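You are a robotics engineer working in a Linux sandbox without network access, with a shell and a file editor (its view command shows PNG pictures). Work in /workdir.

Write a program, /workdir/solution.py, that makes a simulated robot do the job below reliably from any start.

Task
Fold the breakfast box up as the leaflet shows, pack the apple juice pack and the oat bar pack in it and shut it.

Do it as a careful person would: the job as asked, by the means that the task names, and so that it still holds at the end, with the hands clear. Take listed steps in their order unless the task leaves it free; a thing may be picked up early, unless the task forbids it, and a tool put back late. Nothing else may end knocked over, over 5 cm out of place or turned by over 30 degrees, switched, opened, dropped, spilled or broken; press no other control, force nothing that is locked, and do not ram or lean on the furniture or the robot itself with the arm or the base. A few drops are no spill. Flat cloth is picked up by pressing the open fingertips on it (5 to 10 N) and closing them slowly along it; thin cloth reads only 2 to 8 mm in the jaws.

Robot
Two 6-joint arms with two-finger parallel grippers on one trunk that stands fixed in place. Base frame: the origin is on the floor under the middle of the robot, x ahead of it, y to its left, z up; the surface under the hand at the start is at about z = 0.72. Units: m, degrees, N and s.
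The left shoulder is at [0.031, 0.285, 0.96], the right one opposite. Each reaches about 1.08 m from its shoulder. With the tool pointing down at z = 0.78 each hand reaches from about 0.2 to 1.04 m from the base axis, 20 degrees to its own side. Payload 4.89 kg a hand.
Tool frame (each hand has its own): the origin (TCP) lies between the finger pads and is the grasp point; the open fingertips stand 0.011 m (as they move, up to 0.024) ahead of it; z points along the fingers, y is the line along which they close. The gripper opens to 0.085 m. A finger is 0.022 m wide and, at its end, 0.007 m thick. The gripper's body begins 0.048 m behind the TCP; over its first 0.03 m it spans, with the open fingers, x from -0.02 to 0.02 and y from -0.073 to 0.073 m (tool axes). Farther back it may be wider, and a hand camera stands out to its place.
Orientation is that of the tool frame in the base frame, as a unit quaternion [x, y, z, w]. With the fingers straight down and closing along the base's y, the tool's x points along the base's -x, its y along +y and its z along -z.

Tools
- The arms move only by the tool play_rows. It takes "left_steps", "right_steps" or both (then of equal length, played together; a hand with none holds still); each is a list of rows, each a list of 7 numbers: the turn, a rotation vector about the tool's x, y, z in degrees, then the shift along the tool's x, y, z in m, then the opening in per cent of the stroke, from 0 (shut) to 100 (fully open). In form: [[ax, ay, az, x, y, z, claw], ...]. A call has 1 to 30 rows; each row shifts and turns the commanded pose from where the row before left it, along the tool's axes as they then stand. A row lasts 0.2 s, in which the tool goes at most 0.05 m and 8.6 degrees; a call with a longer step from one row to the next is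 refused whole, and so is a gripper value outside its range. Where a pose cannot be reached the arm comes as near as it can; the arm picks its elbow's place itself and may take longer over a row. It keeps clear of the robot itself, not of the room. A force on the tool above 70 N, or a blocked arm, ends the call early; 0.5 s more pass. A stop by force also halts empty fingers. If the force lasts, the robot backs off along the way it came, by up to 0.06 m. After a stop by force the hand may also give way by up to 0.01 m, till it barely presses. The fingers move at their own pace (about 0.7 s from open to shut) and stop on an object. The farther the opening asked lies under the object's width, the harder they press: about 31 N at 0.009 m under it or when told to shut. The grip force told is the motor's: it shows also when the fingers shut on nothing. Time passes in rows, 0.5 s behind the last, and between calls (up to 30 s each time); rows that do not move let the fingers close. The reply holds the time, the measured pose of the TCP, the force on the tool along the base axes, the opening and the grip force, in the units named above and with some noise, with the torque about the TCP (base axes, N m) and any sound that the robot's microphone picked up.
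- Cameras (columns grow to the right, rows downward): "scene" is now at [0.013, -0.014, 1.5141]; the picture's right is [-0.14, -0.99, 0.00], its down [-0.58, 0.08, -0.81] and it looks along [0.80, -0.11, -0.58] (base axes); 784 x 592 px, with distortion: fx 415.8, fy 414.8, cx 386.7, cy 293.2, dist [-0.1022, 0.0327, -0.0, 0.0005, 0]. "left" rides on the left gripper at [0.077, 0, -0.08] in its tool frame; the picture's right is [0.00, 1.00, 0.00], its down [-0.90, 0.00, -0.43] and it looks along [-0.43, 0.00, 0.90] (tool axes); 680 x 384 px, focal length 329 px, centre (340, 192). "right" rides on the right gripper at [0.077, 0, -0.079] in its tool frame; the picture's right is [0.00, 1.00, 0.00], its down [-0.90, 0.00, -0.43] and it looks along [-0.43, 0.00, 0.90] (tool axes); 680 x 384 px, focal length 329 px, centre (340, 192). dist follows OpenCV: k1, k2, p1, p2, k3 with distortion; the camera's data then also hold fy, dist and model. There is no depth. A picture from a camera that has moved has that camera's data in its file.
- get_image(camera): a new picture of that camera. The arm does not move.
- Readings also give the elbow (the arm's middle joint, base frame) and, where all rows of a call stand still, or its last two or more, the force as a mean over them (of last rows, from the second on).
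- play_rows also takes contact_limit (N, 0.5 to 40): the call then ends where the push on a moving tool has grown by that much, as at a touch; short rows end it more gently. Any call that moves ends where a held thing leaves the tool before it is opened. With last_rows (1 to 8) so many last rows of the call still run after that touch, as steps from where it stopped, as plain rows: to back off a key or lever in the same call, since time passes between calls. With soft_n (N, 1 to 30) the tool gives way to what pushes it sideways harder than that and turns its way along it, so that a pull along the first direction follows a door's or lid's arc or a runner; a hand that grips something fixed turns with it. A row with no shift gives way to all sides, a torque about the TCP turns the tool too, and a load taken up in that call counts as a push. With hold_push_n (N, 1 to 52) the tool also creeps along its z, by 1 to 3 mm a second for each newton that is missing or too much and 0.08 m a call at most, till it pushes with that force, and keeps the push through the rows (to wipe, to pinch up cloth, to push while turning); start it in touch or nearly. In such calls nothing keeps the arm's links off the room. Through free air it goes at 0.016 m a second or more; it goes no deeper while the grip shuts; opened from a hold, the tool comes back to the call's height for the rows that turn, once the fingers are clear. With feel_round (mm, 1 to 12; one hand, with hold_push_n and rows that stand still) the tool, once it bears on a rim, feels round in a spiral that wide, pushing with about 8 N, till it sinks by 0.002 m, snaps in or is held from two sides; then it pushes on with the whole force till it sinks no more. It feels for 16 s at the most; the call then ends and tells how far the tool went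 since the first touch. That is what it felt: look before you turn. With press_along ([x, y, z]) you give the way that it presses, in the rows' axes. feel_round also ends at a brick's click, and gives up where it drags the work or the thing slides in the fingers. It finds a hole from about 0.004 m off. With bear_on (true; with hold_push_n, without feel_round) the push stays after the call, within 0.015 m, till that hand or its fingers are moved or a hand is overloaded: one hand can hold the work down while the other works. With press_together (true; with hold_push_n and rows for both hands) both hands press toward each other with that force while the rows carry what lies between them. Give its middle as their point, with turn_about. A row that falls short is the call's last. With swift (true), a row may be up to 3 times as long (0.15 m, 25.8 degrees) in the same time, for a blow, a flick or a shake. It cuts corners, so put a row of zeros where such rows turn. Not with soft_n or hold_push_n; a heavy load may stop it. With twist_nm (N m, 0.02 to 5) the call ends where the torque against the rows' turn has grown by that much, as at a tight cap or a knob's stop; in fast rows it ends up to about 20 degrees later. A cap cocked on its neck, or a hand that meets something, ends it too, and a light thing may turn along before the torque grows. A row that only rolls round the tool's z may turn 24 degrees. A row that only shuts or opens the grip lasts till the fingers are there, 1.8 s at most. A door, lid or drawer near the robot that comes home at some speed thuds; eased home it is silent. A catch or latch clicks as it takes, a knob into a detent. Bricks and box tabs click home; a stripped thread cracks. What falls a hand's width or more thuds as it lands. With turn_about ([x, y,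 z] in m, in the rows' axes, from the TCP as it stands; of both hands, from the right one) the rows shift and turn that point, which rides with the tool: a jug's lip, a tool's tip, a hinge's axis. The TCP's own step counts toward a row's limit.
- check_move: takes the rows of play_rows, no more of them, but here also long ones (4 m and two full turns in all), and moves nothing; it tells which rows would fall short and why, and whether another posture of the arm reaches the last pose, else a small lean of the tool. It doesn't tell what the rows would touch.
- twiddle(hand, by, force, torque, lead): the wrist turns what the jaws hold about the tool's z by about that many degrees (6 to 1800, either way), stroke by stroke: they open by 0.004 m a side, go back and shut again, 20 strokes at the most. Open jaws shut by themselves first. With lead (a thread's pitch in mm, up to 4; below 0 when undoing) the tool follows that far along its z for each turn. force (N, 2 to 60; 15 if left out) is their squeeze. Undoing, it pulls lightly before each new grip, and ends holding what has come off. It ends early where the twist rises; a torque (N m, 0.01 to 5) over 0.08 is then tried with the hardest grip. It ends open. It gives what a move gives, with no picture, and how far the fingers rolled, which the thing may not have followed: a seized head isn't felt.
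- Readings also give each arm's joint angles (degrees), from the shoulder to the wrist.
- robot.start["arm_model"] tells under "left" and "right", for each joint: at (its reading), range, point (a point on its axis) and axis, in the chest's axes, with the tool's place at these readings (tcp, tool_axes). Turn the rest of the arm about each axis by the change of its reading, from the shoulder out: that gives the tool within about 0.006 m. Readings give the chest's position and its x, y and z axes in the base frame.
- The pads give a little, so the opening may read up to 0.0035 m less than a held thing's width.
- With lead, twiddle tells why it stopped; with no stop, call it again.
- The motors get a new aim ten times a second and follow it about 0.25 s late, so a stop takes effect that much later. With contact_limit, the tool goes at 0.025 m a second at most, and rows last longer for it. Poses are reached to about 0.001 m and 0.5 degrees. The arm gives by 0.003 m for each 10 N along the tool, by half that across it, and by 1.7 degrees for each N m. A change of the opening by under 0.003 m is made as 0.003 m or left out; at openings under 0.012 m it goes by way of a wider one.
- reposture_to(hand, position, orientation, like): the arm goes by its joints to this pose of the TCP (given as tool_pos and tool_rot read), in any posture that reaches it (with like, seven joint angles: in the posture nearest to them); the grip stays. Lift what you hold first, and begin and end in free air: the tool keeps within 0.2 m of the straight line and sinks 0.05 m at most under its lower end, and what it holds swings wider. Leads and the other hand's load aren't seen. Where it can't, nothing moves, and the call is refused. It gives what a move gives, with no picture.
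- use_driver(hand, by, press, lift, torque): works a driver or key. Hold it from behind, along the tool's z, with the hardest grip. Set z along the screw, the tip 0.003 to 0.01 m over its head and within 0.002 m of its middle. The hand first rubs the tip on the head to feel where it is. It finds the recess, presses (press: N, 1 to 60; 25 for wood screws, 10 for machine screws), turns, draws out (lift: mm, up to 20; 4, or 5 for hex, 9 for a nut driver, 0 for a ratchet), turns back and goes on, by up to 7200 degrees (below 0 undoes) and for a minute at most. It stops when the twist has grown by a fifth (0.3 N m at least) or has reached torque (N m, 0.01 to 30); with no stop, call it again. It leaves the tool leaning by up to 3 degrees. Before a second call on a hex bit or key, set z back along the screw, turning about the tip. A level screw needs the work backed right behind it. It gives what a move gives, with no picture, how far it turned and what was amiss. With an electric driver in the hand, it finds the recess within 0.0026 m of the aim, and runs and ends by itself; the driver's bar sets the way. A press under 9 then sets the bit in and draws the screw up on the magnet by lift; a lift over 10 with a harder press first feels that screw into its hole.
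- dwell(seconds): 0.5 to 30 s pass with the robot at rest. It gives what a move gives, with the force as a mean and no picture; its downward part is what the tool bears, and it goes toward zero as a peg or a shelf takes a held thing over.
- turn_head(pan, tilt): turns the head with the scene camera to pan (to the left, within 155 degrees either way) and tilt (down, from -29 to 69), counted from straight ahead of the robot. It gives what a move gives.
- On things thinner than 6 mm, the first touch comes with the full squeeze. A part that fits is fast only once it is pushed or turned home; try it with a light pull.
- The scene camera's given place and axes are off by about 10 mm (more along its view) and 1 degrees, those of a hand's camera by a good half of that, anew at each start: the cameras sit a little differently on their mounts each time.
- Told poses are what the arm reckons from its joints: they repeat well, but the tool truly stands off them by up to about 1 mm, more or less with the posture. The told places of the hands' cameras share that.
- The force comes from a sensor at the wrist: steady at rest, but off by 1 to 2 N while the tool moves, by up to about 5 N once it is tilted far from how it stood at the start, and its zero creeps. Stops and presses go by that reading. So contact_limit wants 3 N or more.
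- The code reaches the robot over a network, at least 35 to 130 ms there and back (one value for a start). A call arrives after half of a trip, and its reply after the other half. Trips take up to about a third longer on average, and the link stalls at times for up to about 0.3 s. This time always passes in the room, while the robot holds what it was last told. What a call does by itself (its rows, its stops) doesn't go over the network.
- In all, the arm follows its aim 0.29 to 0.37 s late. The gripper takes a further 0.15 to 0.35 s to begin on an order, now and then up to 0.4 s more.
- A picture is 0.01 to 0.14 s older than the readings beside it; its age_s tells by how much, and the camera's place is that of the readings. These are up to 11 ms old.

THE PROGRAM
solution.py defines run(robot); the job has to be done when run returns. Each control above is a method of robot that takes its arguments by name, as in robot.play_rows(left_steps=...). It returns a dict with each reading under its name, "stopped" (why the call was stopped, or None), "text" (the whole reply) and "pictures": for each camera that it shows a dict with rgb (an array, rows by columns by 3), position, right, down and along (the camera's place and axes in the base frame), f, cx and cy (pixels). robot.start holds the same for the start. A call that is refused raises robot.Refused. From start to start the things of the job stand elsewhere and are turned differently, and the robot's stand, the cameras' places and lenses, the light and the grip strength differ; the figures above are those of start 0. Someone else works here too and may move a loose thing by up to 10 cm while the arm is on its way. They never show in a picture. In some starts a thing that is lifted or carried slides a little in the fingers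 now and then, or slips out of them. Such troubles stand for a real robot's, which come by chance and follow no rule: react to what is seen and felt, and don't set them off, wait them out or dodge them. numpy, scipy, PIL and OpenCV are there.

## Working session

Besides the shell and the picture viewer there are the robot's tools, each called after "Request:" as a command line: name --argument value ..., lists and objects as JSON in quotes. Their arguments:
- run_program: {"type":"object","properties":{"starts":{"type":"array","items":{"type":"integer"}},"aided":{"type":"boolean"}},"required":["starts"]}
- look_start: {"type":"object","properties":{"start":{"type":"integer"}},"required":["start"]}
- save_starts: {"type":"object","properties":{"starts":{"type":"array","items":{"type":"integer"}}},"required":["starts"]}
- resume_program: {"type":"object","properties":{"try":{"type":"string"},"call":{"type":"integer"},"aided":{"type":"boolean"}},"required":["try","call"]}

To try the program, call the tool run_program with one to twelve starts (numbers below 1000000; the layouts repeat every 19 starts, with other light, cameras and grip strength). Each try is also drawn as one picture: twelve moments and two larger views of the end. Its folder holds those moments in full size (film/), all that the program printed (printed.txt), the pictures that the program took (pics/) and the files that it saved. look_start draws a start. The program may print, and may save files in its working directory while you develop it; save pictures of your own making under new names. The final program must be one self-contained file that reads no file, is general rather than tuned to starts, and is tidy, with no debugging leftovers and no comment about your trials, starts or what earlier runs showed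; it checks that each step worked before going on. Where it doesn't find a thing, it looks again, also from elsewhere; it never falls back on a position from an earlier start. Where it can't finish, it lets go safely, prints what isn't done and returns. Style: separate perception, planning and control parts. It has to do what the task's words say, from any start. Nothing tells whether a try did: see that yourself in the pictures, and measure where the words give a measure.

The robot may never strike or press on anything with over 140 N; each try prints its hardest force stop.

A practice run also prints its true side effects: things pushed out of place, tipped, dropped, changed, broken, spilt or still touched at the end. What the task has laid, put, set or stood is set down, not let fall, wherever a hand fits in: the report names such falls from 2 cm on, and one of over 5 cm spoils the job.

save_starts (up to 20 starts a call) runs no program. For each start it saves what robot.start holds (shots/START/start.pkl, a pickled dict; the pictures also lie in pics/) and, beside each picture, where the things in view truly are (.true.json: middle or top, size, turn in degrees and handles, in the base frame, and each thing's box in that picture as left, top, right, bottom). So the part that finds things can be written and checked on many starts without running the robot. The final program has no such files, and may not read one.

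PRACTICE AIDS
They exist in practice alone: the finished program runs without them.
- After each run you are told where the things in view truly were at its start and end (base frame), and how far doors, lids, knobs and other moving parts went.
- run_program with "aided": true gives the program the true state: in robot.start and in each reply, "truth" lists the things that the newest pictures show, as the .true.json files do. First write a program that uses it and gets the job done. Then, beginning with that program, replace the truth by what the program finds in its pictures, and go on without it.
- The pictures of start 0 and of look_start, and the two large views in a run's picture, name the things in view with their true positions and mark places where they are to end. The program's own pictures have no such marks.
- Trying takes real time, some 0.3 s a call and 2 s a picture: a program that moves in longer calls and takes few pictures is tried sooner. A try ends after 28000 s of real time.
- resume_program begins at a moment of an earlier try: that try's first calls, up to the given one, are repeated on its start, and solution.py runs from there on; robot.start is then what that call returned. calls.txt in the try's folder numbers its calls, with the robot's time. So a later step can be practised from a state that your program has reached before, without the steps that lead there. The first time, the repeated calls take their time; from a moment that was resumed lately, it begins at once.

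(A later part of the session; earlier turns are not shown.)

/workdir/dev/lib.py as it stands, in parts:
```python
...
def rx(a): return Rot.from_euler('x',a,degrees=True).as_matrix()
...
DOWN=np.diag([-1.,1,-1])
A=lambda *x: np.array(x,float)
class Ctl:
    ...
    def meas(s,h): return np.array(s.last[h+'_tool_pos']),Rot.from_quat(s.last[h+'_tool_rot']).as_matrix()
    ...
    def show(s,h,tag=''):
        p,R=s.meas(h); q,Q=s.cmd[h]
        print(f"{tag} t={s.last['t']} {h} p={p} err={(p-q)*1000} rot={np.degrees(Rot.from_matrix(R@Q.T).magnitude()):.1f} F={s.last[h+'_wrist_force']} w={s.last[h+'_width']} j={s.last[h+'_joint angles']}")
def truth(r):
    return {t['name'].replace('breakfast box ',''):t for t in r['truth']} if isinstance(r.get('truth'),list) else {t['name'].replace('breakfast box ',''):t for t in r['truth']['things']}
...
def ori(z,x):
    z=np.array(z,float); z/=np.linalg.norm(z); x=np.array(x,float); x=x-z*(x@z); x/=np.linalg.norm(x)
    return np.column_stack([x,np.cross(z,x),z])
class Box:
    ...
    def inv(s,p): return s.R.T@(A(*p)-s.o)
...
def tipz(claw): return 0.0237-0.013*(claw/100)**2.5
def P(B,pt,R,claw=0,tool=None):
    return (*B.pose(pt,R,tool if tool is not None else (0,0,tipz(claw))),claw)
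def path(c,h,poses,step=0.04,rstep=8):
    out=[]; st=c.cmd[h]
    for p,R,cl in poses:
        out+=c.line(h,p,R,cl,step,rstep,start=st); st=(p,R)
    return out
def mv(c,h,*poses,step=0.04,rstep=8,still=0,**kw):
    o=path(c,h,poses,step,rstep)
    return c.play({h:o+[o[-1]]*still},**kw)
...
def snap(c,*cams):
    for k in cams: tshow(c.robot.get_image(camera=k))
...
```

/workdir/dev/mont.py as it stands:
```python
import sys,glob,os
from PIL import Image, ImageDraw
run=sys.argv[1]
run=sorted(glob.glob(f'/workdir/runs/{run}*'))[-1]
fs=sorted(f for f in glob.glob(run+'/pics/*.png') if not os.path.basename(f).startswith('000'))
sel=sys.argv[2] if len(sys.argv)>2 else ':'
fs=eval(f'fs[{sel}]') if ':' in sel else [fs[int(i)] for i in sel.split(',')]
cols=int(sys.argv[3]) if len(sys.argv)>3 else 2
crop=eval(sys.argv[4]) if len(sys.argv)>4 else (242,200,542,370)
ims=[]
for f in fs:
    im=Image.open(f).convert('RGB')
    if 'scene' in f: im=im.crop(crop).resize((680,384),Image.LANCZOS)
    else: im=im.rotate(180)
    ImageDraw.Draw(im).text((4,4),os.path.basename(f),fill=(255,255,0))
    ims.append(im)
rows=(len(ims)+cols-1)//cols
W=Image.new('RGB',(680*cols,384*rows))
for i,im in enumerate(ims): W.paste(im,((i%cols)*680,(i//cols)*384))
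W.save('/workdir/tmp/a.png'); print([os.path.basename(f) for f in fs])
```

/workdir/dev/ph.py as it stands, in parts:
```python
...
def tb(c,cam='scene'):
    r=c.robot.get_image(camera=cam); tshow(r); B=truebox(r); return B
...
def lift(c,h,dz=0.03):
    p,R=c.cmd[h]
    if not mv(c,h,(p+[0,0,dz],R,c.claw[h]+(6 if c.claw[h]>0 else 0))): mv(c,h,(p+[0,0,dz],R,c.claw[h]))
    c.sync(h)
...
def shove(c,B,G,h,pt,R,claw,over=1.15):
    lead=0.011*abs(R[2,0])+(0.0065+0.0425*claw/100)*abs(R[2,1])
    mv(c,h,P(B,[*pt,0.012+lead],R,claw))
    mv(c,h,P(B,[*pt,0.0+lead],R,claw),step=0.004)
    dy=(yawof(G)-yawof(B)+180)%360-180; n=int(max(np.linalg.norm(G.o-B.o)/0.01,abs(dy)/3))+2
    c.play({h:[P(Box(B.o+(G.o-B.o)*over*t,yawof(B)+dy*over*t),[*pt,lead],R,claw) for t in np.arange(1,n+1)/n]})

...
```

View /workdir/runs/042_start17/film.png

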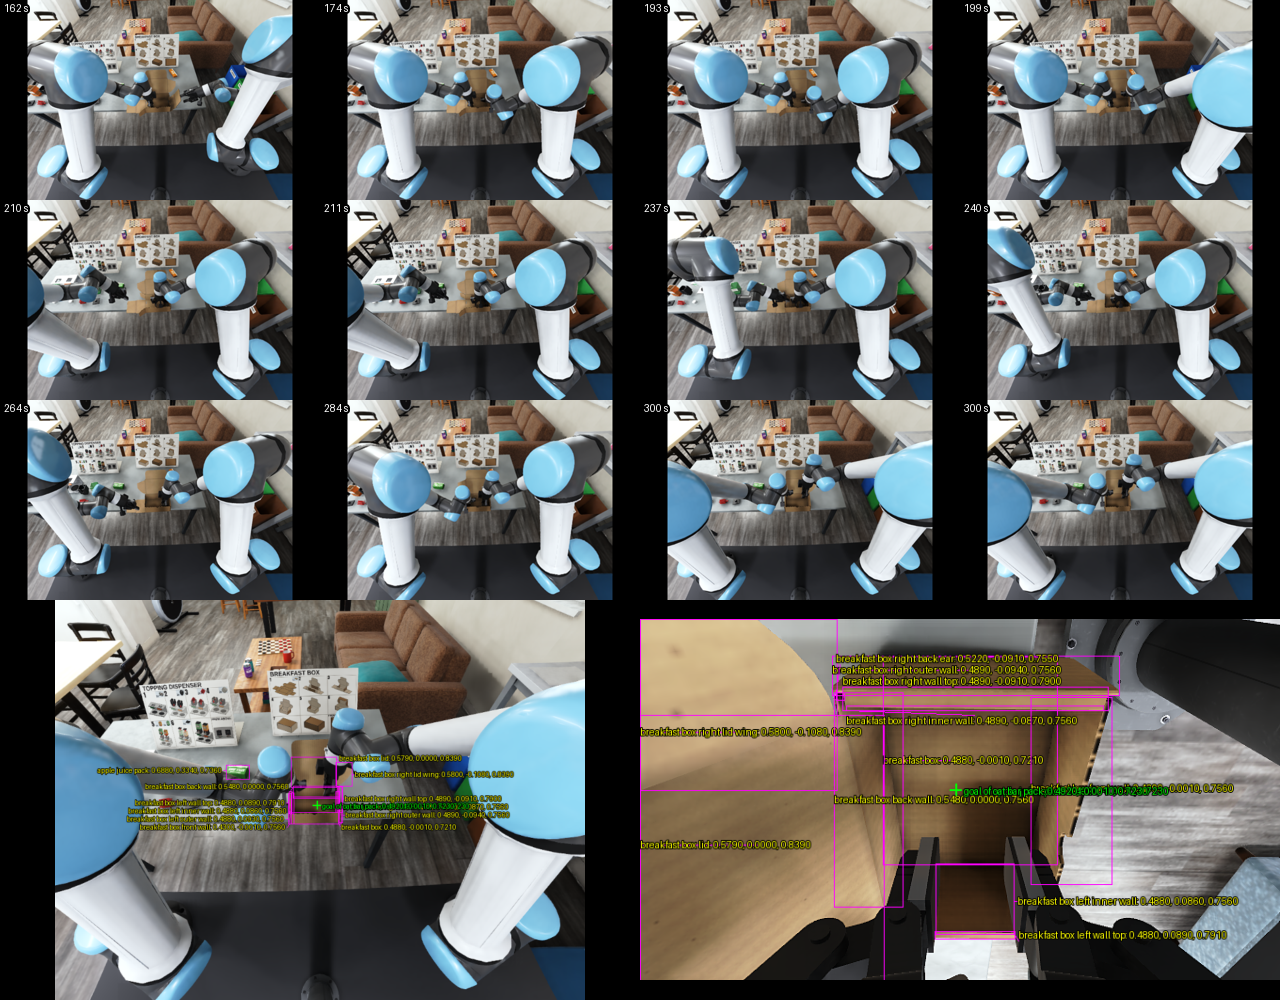

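```bash
cd /workdir; cat >> dev/ph.py <<'E'

def park(c,h,x=0.5,y=0.33,z=0.98,claw=100):
    s=1 if h=='left' else -1
    p,R=c.cmd[h]; mv(c,h,(A(p[0],p[1],max(p[2],0.9)),R,c.claw[h]),(A(x,s*y,z),DOWN,claw))
def packin(c,B,h,name,Y,depth,tilt=0,squeeze=0.003):
    T=truth(c.robot.get_image(camera='scene')); T.update(truth(c.robot.get_image(camera=h))); t=T[name]; L,W,Ht=t['size']
    s=1 if h=='right' else -1
    goal=ori([0,0,-1],[s,0,0])          # camera outwards
    g=np.degrees(np.arctan2((B.R@goal)[1,0],(B.R@goal)[0,0])); ref=180+s*45
    yaw=ref+(t['yaw']-ref+90)%180-90
    K=Box(t['centre'],yaw); R=ori([0,0,-1],[1,0,0]); op=min(100,(W+0.03)/0.085*100); cl=(W-squeeze)/0.085*100
    tool=(0,0,tipz(cl))
    mv(c,h,P(K,[0,0,0.12],R,op,tool),P(K,[0,0,Ht+0.01],R,op,tool)); mv(c,h,P(K,[0,0,Ht-depth],R,op,tool),step=0.01)
    mv(c,h,P(K,[0,0,Ht-depth],R,cl,tool),still=4); c.show(h); print(c.last[h+'_gripper_force'])
    G=rx(-tilt)@goal; z=0.003+Ht-depth+W/2*np.sin(np.radians(tilt))
    mv(c,h,P(K,[0,0,0.11],R,cl,tool),P(B,[0,Y,0.11],G,cl,tool),P(B,[0,Y,z+0.01],G,cl,tool),step=0.03); c.show(h)
    mv(c,h,P(B,[0,Y,z],G,cl,tool),step=0.003,still=1); c.show(h)
    op=(W+0.005)/0.085*100
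    mv(c,h,P(B,[0,Y,z],G,op,tool),still=3); c.show(h)
    mv(c,h,P(B,[0,Y+0.004,z+depth+0.006],G,op,tool),step=0.008)
    return goal
E
cat > solution.py <<'E'
import sys,os,time,pickle
sys.path.insert(0,'/workdir/dev')
from ph import *
def run(robot):
    c=Ctl(robot); B=tb(c)
    park(c,'left')
    mv(c,'right',P(B,[0.0,0,0.11],D,60),P(B,[0.0,0,0.03],D,60))
    G=Box((0.58,0),-90); shove(c,B,G,'right',(0,0),D,60,1.03); lift(c,'right',0.12); B=tb(c)
    park(c,'right')
    R=packin(c,B,'right','oat bar pack',0.004,0.014)
    mv(c,'right',P(B,[0,0,0.035],R,0),still=3)
    mv(c,'right',P(B,[0,-0.026,0.035],R,0),P(B,[0,-0.026,0.012],R,0),P(B,[0,0.005,0.012],R,0),P(B,[0,0.0,0.012],R,0),P(B,[0,0,0.11],R,0),step=0.01); snap(c,'right')
    park(c,'right'); B=tb(c)
    packin(c,B,'left','apple juice pack',-0.015,0.011,4)
    lift(c,'left',0.12); snap(c,'left'); park(c,'left'); snap(c,'scene')
E
```

```text
(no output)
```

Request:
resume_program --try "042_start17" --call 159 --aided true

```text
start 17: the program ran to its end; ended at 365 s after 36 calls; force stops 0; side effects: togo juice on the floor; togo flap is still touched; togo juice was dropped, not set down; apple juice pack was let fall 71 cm into its place; picture: runs/043_start17/film.png
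truly, at the start (base frame, m): breakfast box middle [0.597, 0.054, 0.721], turned -90.0 degrees; apple juice pack middle [0.688, 0.334, 0.736], turned 81.0 degrees; breakfast box inside top [0.601, 0.054, 0.723], turned -90.0 degrees; oat bar pack middle [0.837, -0.156, 0.729], turned 22.0 degrees; green hopper middle [0.64, 0.515, 0.767], turned -83.0 degrees; breakfast box right inner wall middle [0.596, -0.149, 0.721], turned to 0.0 degrees (shut 90.0, open 0.0); breakfast box right wall top middle [0.596, -0.112, 0.721], turned to 0.0 degrees (shut 90.0, open 0.0); hopper lid middle [0.535, 0.5, 0.733], turned -80.0 degrees; breakfast box left inner wall middle [0.598, 0.257, 0.721], turned to 0.0 degrees (shut 90.0, open 0.0); breakfast box right outer wall middle [0.596, -0.074, 0.721], turned to -0.0 degrees (shut 90.0, open 0.0); chute middle [0.63, 0.62, 0.762], turned -85.0 degrees; breakfast box left wall top middle [0.598, 0.22, 0.721], turned to 0.0 degrees (shut 90.0, open 0.0); breakfast box right back ear middle [0.688, -0.063, 0.721], turned to 0.0 degrees (shut 90.0, open 0.0); breakfast box right front ear middle [0.504, -0.062, 0.721], turned to -0.0 degrees (shut 90.0, open 0.0); paddle wheel middle [0.531, 0.603, 0.738], turned 8.0 degrees; breakfast box left outer wall middle [0.598, 0.182, 0.721], turned to -0.0 degrees (shut 90.0, open 0.0)
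truly, at the end (base frame, m): breakfast box middle [0.374, 0.166, 0.089], turned -89.0 degrees; apple juice pack middle [0.625, 0.195, 0.016], turned 60.0 degrees; breakfast box inside top [0.37, 0.166, 0.091], turned -89.0 degrees; oat bar pack middle [0.6, 0.002, 0.729], turned 91.0 degrees; hopper lid middle [0.535, 0.5, 0.733], turned -80.0 degrees; green hopper middle [0.64, 0.515, 0.767], turned -83.0 degrees; paddle wheel middle [0.531, 0.603, 0.738], turned 8.0 degrees; chute middle [0.63, 0.62, 0.762], turned -85.0 degrees
truly, parts that move: breakfast box right inner wall turns from 90 (shut) to 0 (open) degrees: 0 at the start, 0 to 86.3 on the way, 86.3 at the end; breakfast box right wall top turns from 90 (shut) to 0 (open) degrees: 0 at the start, 0 to 93.2 on the way, 93.1 at the end; breakfast box left inner wall turns from 90 (shut) to 0 (open) degrees: 0 at the start, 0 to 108.4 on the way, 89 at the end; breakfast box right outer wall turns from 90 (shut) to 0 (open) degrees: -0 at the start, -0 to 89.6 on the way, 89.6 at the end; breakfast box left wall top turns from 90 (shut) to 0 (open) degrees: 0 at the start, 0 to 98.9 on the way, 90.4 at the end; breakfast box right back ear turns from 90 (shut) to 0 (open) degrees: 0 at the start, 0 to 0 on the way, 0 at the end; breakfast box right front ear turns from 90 (shut) to 0 (open) degrees: -0 at the start, -0 to 89.5 on the way, 89.5 at the end; breakfast box left outer wall turns from 90 (shut) to 0 (open) degrees: -0 at the start, -0 to 90.3 on the way, 89.6 at the end
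   box [0.488, -0.001, 0.721] -90.0 0 bw=89 lbe=90 lfe=90 liw=89 low=90 lwt=90 l=-32 rfe=90 riw=86 row=90 rwt=93
   box [0.572, 0.002, 0.721] -89.0 0 bw=90 fw=91 liw=89 low=90 lwt=90 l=-33 riw=86 row=90 rwt=93
 t=322.7 r p=[ 0.8373 -0.1561  0.7461] e=[ 0.3 -0.1 -0.2] r=0.4 F=[0.3, 0.1, 0.8] w=0.0367
3.6
 t=327.3 r p=[0.5756 0.0013 0.7583] e=[-0.4 -0.8 -1. ] r=0.3 F=[0.6, 0.0, 0.7] w=0.0367
  SOUND heard thud
 t=329.0 r p=[0.576  0.0011 0.7483] e=[ 0. -1. -1.] r=0.3 F=[0.2, -0.3, -0.6] w=0.0367
 t=331.0 r p=[0.576  0.0011 0.7483] e=[ 0. -1. -1.] r=0.3 F=[0.1, -0.3, 0.4] w=0.0435
   box [0.377, 0.144, 0.086] -93.0 119 
   box [0.377, 0.144, 0.086] -93.0 119 
 t=351.0 l p=[0.6864 0.3363 0.7645] e=[-1.6  2.3  2.3] r=0.5 F=[-0.1, 0.4, 0.9] w=0.0465
5.7
 t=355.5 l p=[0.3626 0.1448 0.7775] e=[-0.9  0.1  0.7] r=0.4 F=[-0.1, 0.4, -0.2] w=0.0465
 t=357.2 l p=[0.3623 0.145  0.768 ] e=[-1.2  0.3  1.2] r=0.4 F=[-0.2, 0.7, -0.5] w=0.0465
  SOUND heard thud
 t=359.0 l p=[0.3623 0.145  0.768 ] e=[-1.2  0.3  1.2] r=0.4 F=[-0.1, 0.5, 0.9] w=0.052
   box [0.374, 0.166, 0.089] -89.0 124 
   box [0.374, 0.166, 0.089] -89.0 124
```

```bash
cd /workdir; cat runs/043_start17/calls.txt | tail -38 | tr '\n' ';'; ls runs/043_start17/film runs/043_start17/pics
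```

```text
158 299.6 s play_rows;159 299.8 s get_image;160 299.9 s get_image;161 302.4 s play_rows;162 306.0 s play_rows;163 306.9 s play_rows;164 308.4 s play_rows;165 311.3 s play_rows;166 312.6 s play_rows;167 312.8 s get_image;168 315.5 s play_rows;169 315.6 s get_image;170 315.8 s get_image;171 319.1 s play_rows;172 320.4 s play_rows;173 322.7 s play_rows;174 327.3 s play_rows;175 329.0 s play_rows;176 331.0 s play_rows;177 332.3 s play_rows;178 333.8 s play_rows;179 338.8 s play_rows;180 338.9 s get_image;181 342.4 s play_rows;182 342.5 s get_image;183 342.6 s get_image;184 342.8 s get_image;185 347.4 s play_rows;186 348.7 s play_rows;187 351.0 s play_rows;188 355.5 s play_rows;189 357.2 s play_rows;190 359.0 s play_rows;191 360.3 s play_rows;192 361.6 s play_rows;193 361.7 s get_image;194 365.0 s play_rows;195 365.1 s get_image;runs/043_start17/film:
00_199s.png
01_223s.png
02_237s.png
03_266s.png
04_284s.png
05_300s.png
06_300s.png
07_316s.png
08_332s.png
09_343s.png
10_362s.png
11_365s.png

runs/043_start17/pics:
204_scene.json
204_scene.png
205_scene.json
205_scene.png
212_scene.json
212_scene.png
214_scene.json
214_scene.png
215_right.json
215_right.png
226_right.json
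226_right.png
228_scene.json
228_scene.png
229_scene.json
229_scene.png
230_left.json
230_left.png
240_left.json
240_left.png
242_scene.json
242_scene.png
```

View /workdir/runs/043_start17/film.png

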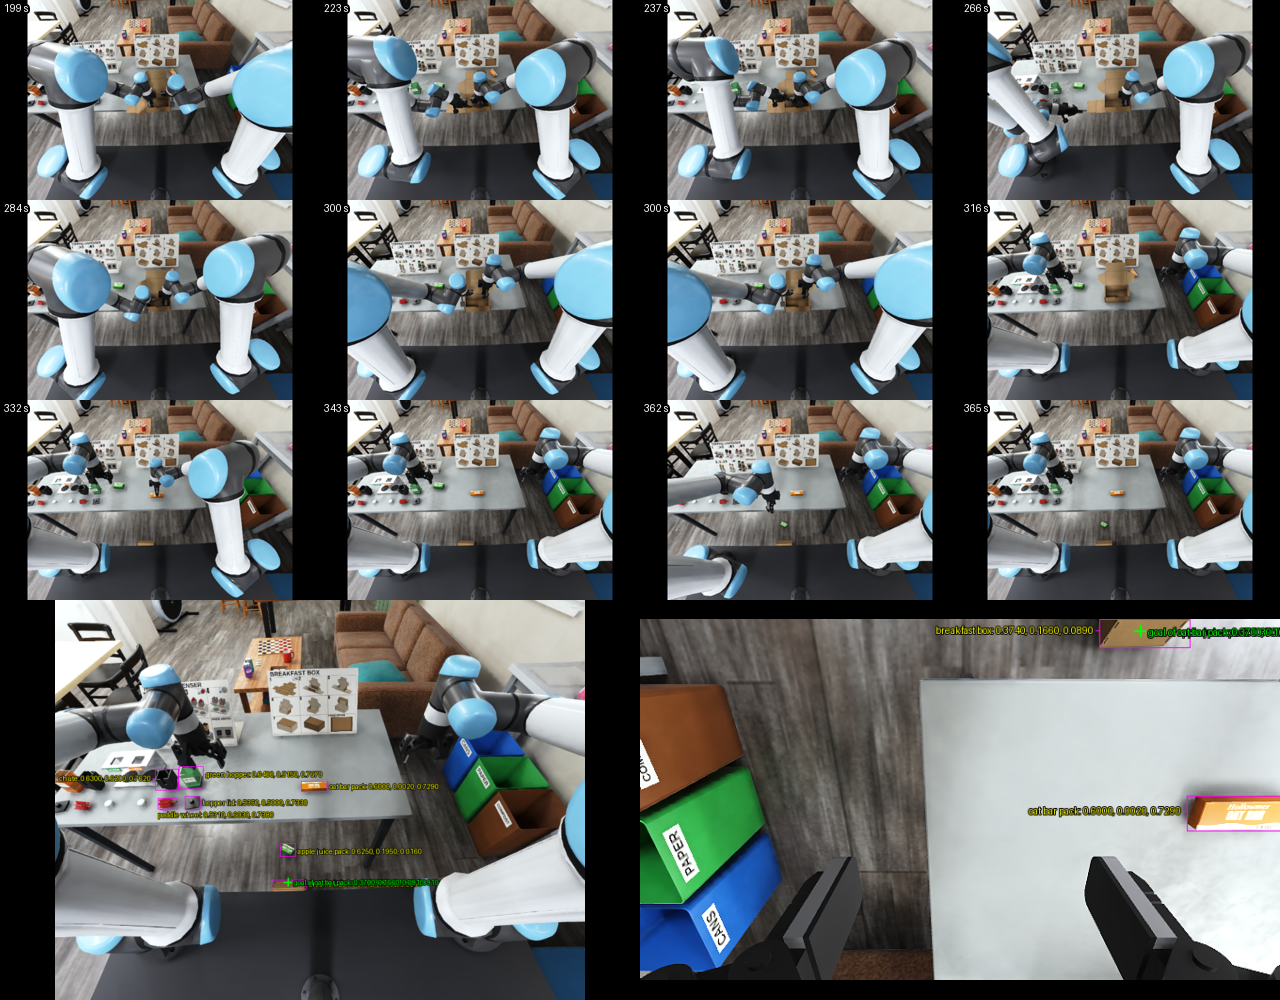

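```bash
cd /workdir; python - <<'E'
s=open('dev/ph.py').read()
s=s.replace("mv(c,h,P(K,[0,0,0.11],R,cl,tool),P(B,[0,Y,0.11],G,cl,tool),","mv(c,h,P(K,[0,0,0.08],R,cl,tool),P(B,[s*0.28,max(B.inv(K.o)[1],0),0.08],B.R.T@K.R@R,cl,tool),P(B,[s*0.26,-0.02,0.11],G,cl,tool),P(B,[0,-0.015,0.11],G,cl,tool),P(B,[0,Y,0.09],G,cl,tool),")
s=s.replace("mv(c,h,P(K,[0,0,0.12],R,op,tool),P(K,[0,0,Ht+0.01]","mv(c,h,P(K,[0,0,0.25],R,op,tool),P(K,[0,0,Ht+0.01]")
s=s.replace("max(p[2],0.9)","max(p[2],0.98)")
open('dev/ph.py','w').write(s)
s=open('solution.py').read()
a=s.index("    park(c,'left')\n"); b=s.index("    R=packin")
open('solution.py','w').write(s[:a]+s[b:])
E
cat solution.py
```

```text
import sys,os,time,pickle
sys.path.insert(0,'/workdir/dev')
from ph import *
def run(robot):
    c=Ctl(robot); B=tb(c)
    R=packin(c,B,'right','oat bar pack',0.004,0.014)
    mv(c,'right',P(B,[0,0,0.035],R,0),still=3)
    mv(c,'right',P(B,[0,-0.026,0.035],R,0),P(B,[0,-0.026,0.012],R,0),P(B,[0,0.005,0.012],R,0),P(B,[0,0.0,0.012],R,0),P(B,[0,0,0.11],R,0),step=0.01); snap(c,'right')
    park(c,'right'); B=tb(c)
    packin(c,B,'left','apple juice pack',-0.015,0.011,4)
    lift(c,'left',0.12); snap(c,'left'); park(c,'left'); snap(c,'scene')
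```

Request:
resume_program --try "043_start17" --call 168 --aided true

```text
start 17: the program ran to its end; ended at 372 s after 28 calls; force stops 0; side effects: none; picture: runs/044_start17/film.png
truly, at the start (base frame, m): breakfast box middle [0.597, 0.054, 0.721], turned -90.0 degrees; apple juice pack middle [0.688, 0.334, 0.736], turned 81.0 degrees; breakfast box inside top [0.601, 0.054, 0.723], turned -90.0 degrees; oat bar pack middle [0.837, -0.156, 0.729], turned 22.0 degrees; green hopper middle [0.64, 0.515, 0.767], turned -83.0 degrees; breakfast box right inner wall middle [0.596, -0.149, 0.721], turned to 0.0 degrees (shut 90.0, open 0.0); breakfast box right wall top middle [0.596, -0.112, 0.721], turned to 0.0 degrees (shut 90.0, open 0.0); hopper lid middle [0.535, 0.5, 0.733], turned -80.0 degrees; breakfast box left inner wall middle [0.598, 0.257, 0.721], turned to 0.0 degrees (shut 90.0, open 0.0); breakfast box right outer wall middle [0.596, -0.074, 0.721], turned to -0.0 degrees (shut 90.0, open 0.0); chute middle [0.63, 0.62, 0.762], turned -85.0 degrees; breakfast box left wall top middle [0.598, 0.22, 0.721], turned to 0.0 degrees (shut 90.0, open 0.0); breakfast box right back ear middle [0.688, -0.063, 0.721], turned to 0.0 degrees (shut 90.0, open 0.0); breakfast box right front ear middle [0.504, -0.062, 0.721], turned to -0.0 degrees (shut 90.0, open 0.0); paddle wheel middle [0.531, 0.603, 0.738], turned 8.0 degrees; breakfast box left outer wall middle [0.598, 0.182, 0.721], turned to -0.0 degrees (shut 90.0, open 0.0)
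truly, at the end (base frame, m): breakfast box middle [0.59, 0.002, 0.721], turned -90.0 degrees; apple juice pack middle [0.573, 0.002, 0.747], turned 91.0 degrees; breakfast box inside top [0.594, 0.002, 0.723], turned -90.0 degrees; oat bar pack middle [0.616, 0.003, 0.732], turned 90.0 degrees; hopper lid middle [0.535, 0.5, 0.733], turned -80.0 degrees; green hopper middle [0.64, 0.515, 0.767], turned -83.0 degrees; breakfast box left wall top middle [0.589, 0.092, 0.791], turned to 90.3 degrees (shut 90.0, open 0.0); breakfast box left lid wing middle [0.68, 0.11, 0.838], turned to 0.5 degrees (shut 90.0, open 0.0); breakfast box right wall top middle [0.591, -0.089, 0.79], turned to 93.0 degrees (shut 90.0, open 0.0); breakfast box right lid wing middle [0.682, -0.105, 0.838], turned to 0.0 degrees (shut 90.0, open 0.0); breakfast box right front ear middle [0.558, -0.089, 0.755], turned to 89.5 degrees (shut 90.0, open 0.0); breakfast box left outer wall middle [0.589, 0.095, 0.756], turned to 89.6 degrees (shut 90.0, open 0.0); breakfast box right outer wall middle [0.591, -0.092, 0.756], turned to 89.6 degrees (shut 90.0, open 0.0); breakfast box left inner wall middle [0.589, 0.088, 0.757], turned to 89.1 degrees (shut 90.0, open 0.0); breakfast box right inner wall middle [0.591, -0.085, 0.756], turned to 86.4 degrees (shut 90.0, open 0.0); breakfast box right back ear middle [0.623, -0.088, 0.755], turned to 89.5 degrees (shut 90.0, open 0.0)
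truly, parts that move: breakfast box right inner wall turns from 90 (shut) to 0 (open) degrees: 0 at the start, 0 to 86.4 on the way, 86.4 at the end; breakfast box right wall top turns from 90 (shut) to 0 (open) degrees: 0 at the start, 0 to 93.1 on the way, 93 at the end; breakfast box left inner wall turns from 90 (shut) to 0 (open) degrees: 0 at the start, 0 to 89.1 on the way, 89.1 at the end; breakfast box right outer wall turns from 90 (shut) to 0 (open) degrees: -0 at the start, -0 to 89.6 on the way, 89.6 at the end; breakfast box left wall top turns from 90 (shut) to 0 (open) degrees: 0 at the start, 0 to 90.4 on the way, 90.3 at the end; breakfast box right back ear turns from 90 (shut) to 0 (open) degrees: 0 at the start, 0 to 89.5 on the way, 89.5 at the end; breakfast box right front ear turns from 90 (shut) to 0 (open) degrees: -0 at the start, -0 to 89.5 on the way, 89.5 at the end; breakfast box left outer wall turns from 90 (shut) to 0 (open) degrees: -0 at the start, -0 to 89.6 on the way, 89.6 at the end
   box [0.572, 0.002, 0.721] -89.0 0 liw=89 low=90 lwt=90 rbe=90 riw=86 row=90 rwt=93
 t=323.7 r p=[ 0.8372 -0.1563  0.7479] e=[ 0.2 -0.3  1.6] r=0.3 F=[0.4, 0.1, 1.3] w=0.0367
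3.2
 t=330.4 r p=[0.5774 0.0024 0.7599] e=[1.4 0.3 0.6] r=0.3 F=[-0.1, 0.2, -0.4] w=0.0367
 t=332.1 r p=[0.5775 0.0022 0.7516] e=[1.5 0.1 2.3] r=0.6 F=[-0.8, -0.3, 3.7] w=0.0367
 t=334.0 r p=[0.5774 0.0022 0.7503] e=[1.4 0.1 1. ] r=0.3 F=[-0.3, 0.0, 1.5] w=0.0435
   box [0.586, 0.002, 0.721] -89.0 0 bw=90 fw=89 lbe=90 lfe=90 liw=89 low=90 lwt=90 l=-34 riw=86 row=90 rwt=93
   box [0.586, 0.002, 0.721] -89.0 0 lbe=90 lfe=90 liw=89 low=90 lwt=90 riw=86 row=90 rwt=93
 t=354.6 l p=[0.6878 0.3344 0.7623] e=[-0.2  0.4  0.1] r=0.4 F=[0.2, 0.6, 0.6] w=0.0465
5.5
 t=360.3 l p=[0.5734 0.002  0.777 ] e=[0.9 0.2 0.2] r=0.2 F=[-2.5, 1.1, 5.5] w=0.0473
 t=362.6 l p=[0.5735 0.0021 0.7686] e=[1.  0.3 1.8] r=0.3 F=[-0.8, -0.6, 6.5] w=0.048
 t=365.6 l p=[0.5731 0.0022 0.7691] e=[0.6 0.4 2.3] r=0.3 F=[-1.2, 0.6, 2.7] w=0.0527
   box [0.59, 0.002, 0.721] -90.0 0 bw=90 fw=89 lfe=90 liw=89 low=90 lwt=90 l=-34 riw=86 rwt=93
   box [0.59, 0.002, 0.721] -90.0 0 lfe=90 liw=89 low=90 lwt=90 rfe=90 riw=86 row=90 rwt=93
```

```bash
cd /workdir; cat runs/044_start17/calls.txt | tail -30 | tr '\n' ';'; python dev/mont.py 044 : 3 "(232,200,552,380)"; cat > solution.py <<'E'
import sys,os,time,pickle
sys.path.insert(0,'/workdir/dev')
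from ph import *
def run(robot):
    c=Ctl(robot); B=Box((0.572,0.002),-89); h='right'; R=ori([0,0,-1],[1,0,0])
    def sh(t):
        T=truth(robot.get_image(camera='right')); print(t,B.inv(c.meas(h)[0])*1000,c.last['right_wrist_force'],[(k[:5],T[k]['centre'],T[k]['yaw']) for k in ('breakfast box','oat bar pack') if k in T])
    sh('set')
    mv(c,h,P(B,[0,0.004,0.007],R,50,(0,0,tipz(41))),still=3); sh('open')
    mv(c,h,P(B,[0,0.008,0.027],R,50),step=0.008); sh('up')
    mv(c,h,P(B,[0,0,0.035],R,0),still=3); sh('shut')
    for q in ([0,-0.026,0.035],[0,-0.026,0.012],[0,-0.01,0.012],[0,0.005,0.012],[0,0,0.012],[0,0,0.11]):
        mv(c,h,P(B,q,R,0),step=0.01); sh(q)
E
```

```text
167 312.8 s get_image;168 315.5 s play_rows;169 315.6 s get_image;170 315.8 s get_image;171 315.9 s get_image;172 319.9 s play_rows;173 321.2 s play_rows;174 323.7 s play_rows;175 330.4 s play_rows;176 332.1 s play_rows;177 334.0 s play_rows;178 335.4 s play_rows;179 336.9 s play_rows;180 341.8 s play_rows;181 341.9 s get_image;182 345.9 s play_rows;183 346.0 s get_image;184 346.1 s get_image;185 346.3 s get_image;186 351.0 s play_rows;187 352.3 s play_rows;188 354.6 s play_rows;189 360.3 s play_rows;190 362.6 s play_rows;191 365.6 s play_rows;192 366.9 s play_rows;193 368.2 s play_rows;194 368.3 s get_image;195 371.9 s play_rows;196 372.0 s get_image;['217_scene.png', '218_scene.png', '219_right.png', '230_right.png', '232_scene.png', '233_scene.png', '234_left.png', '244_left.png', '246_scene.png']
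```

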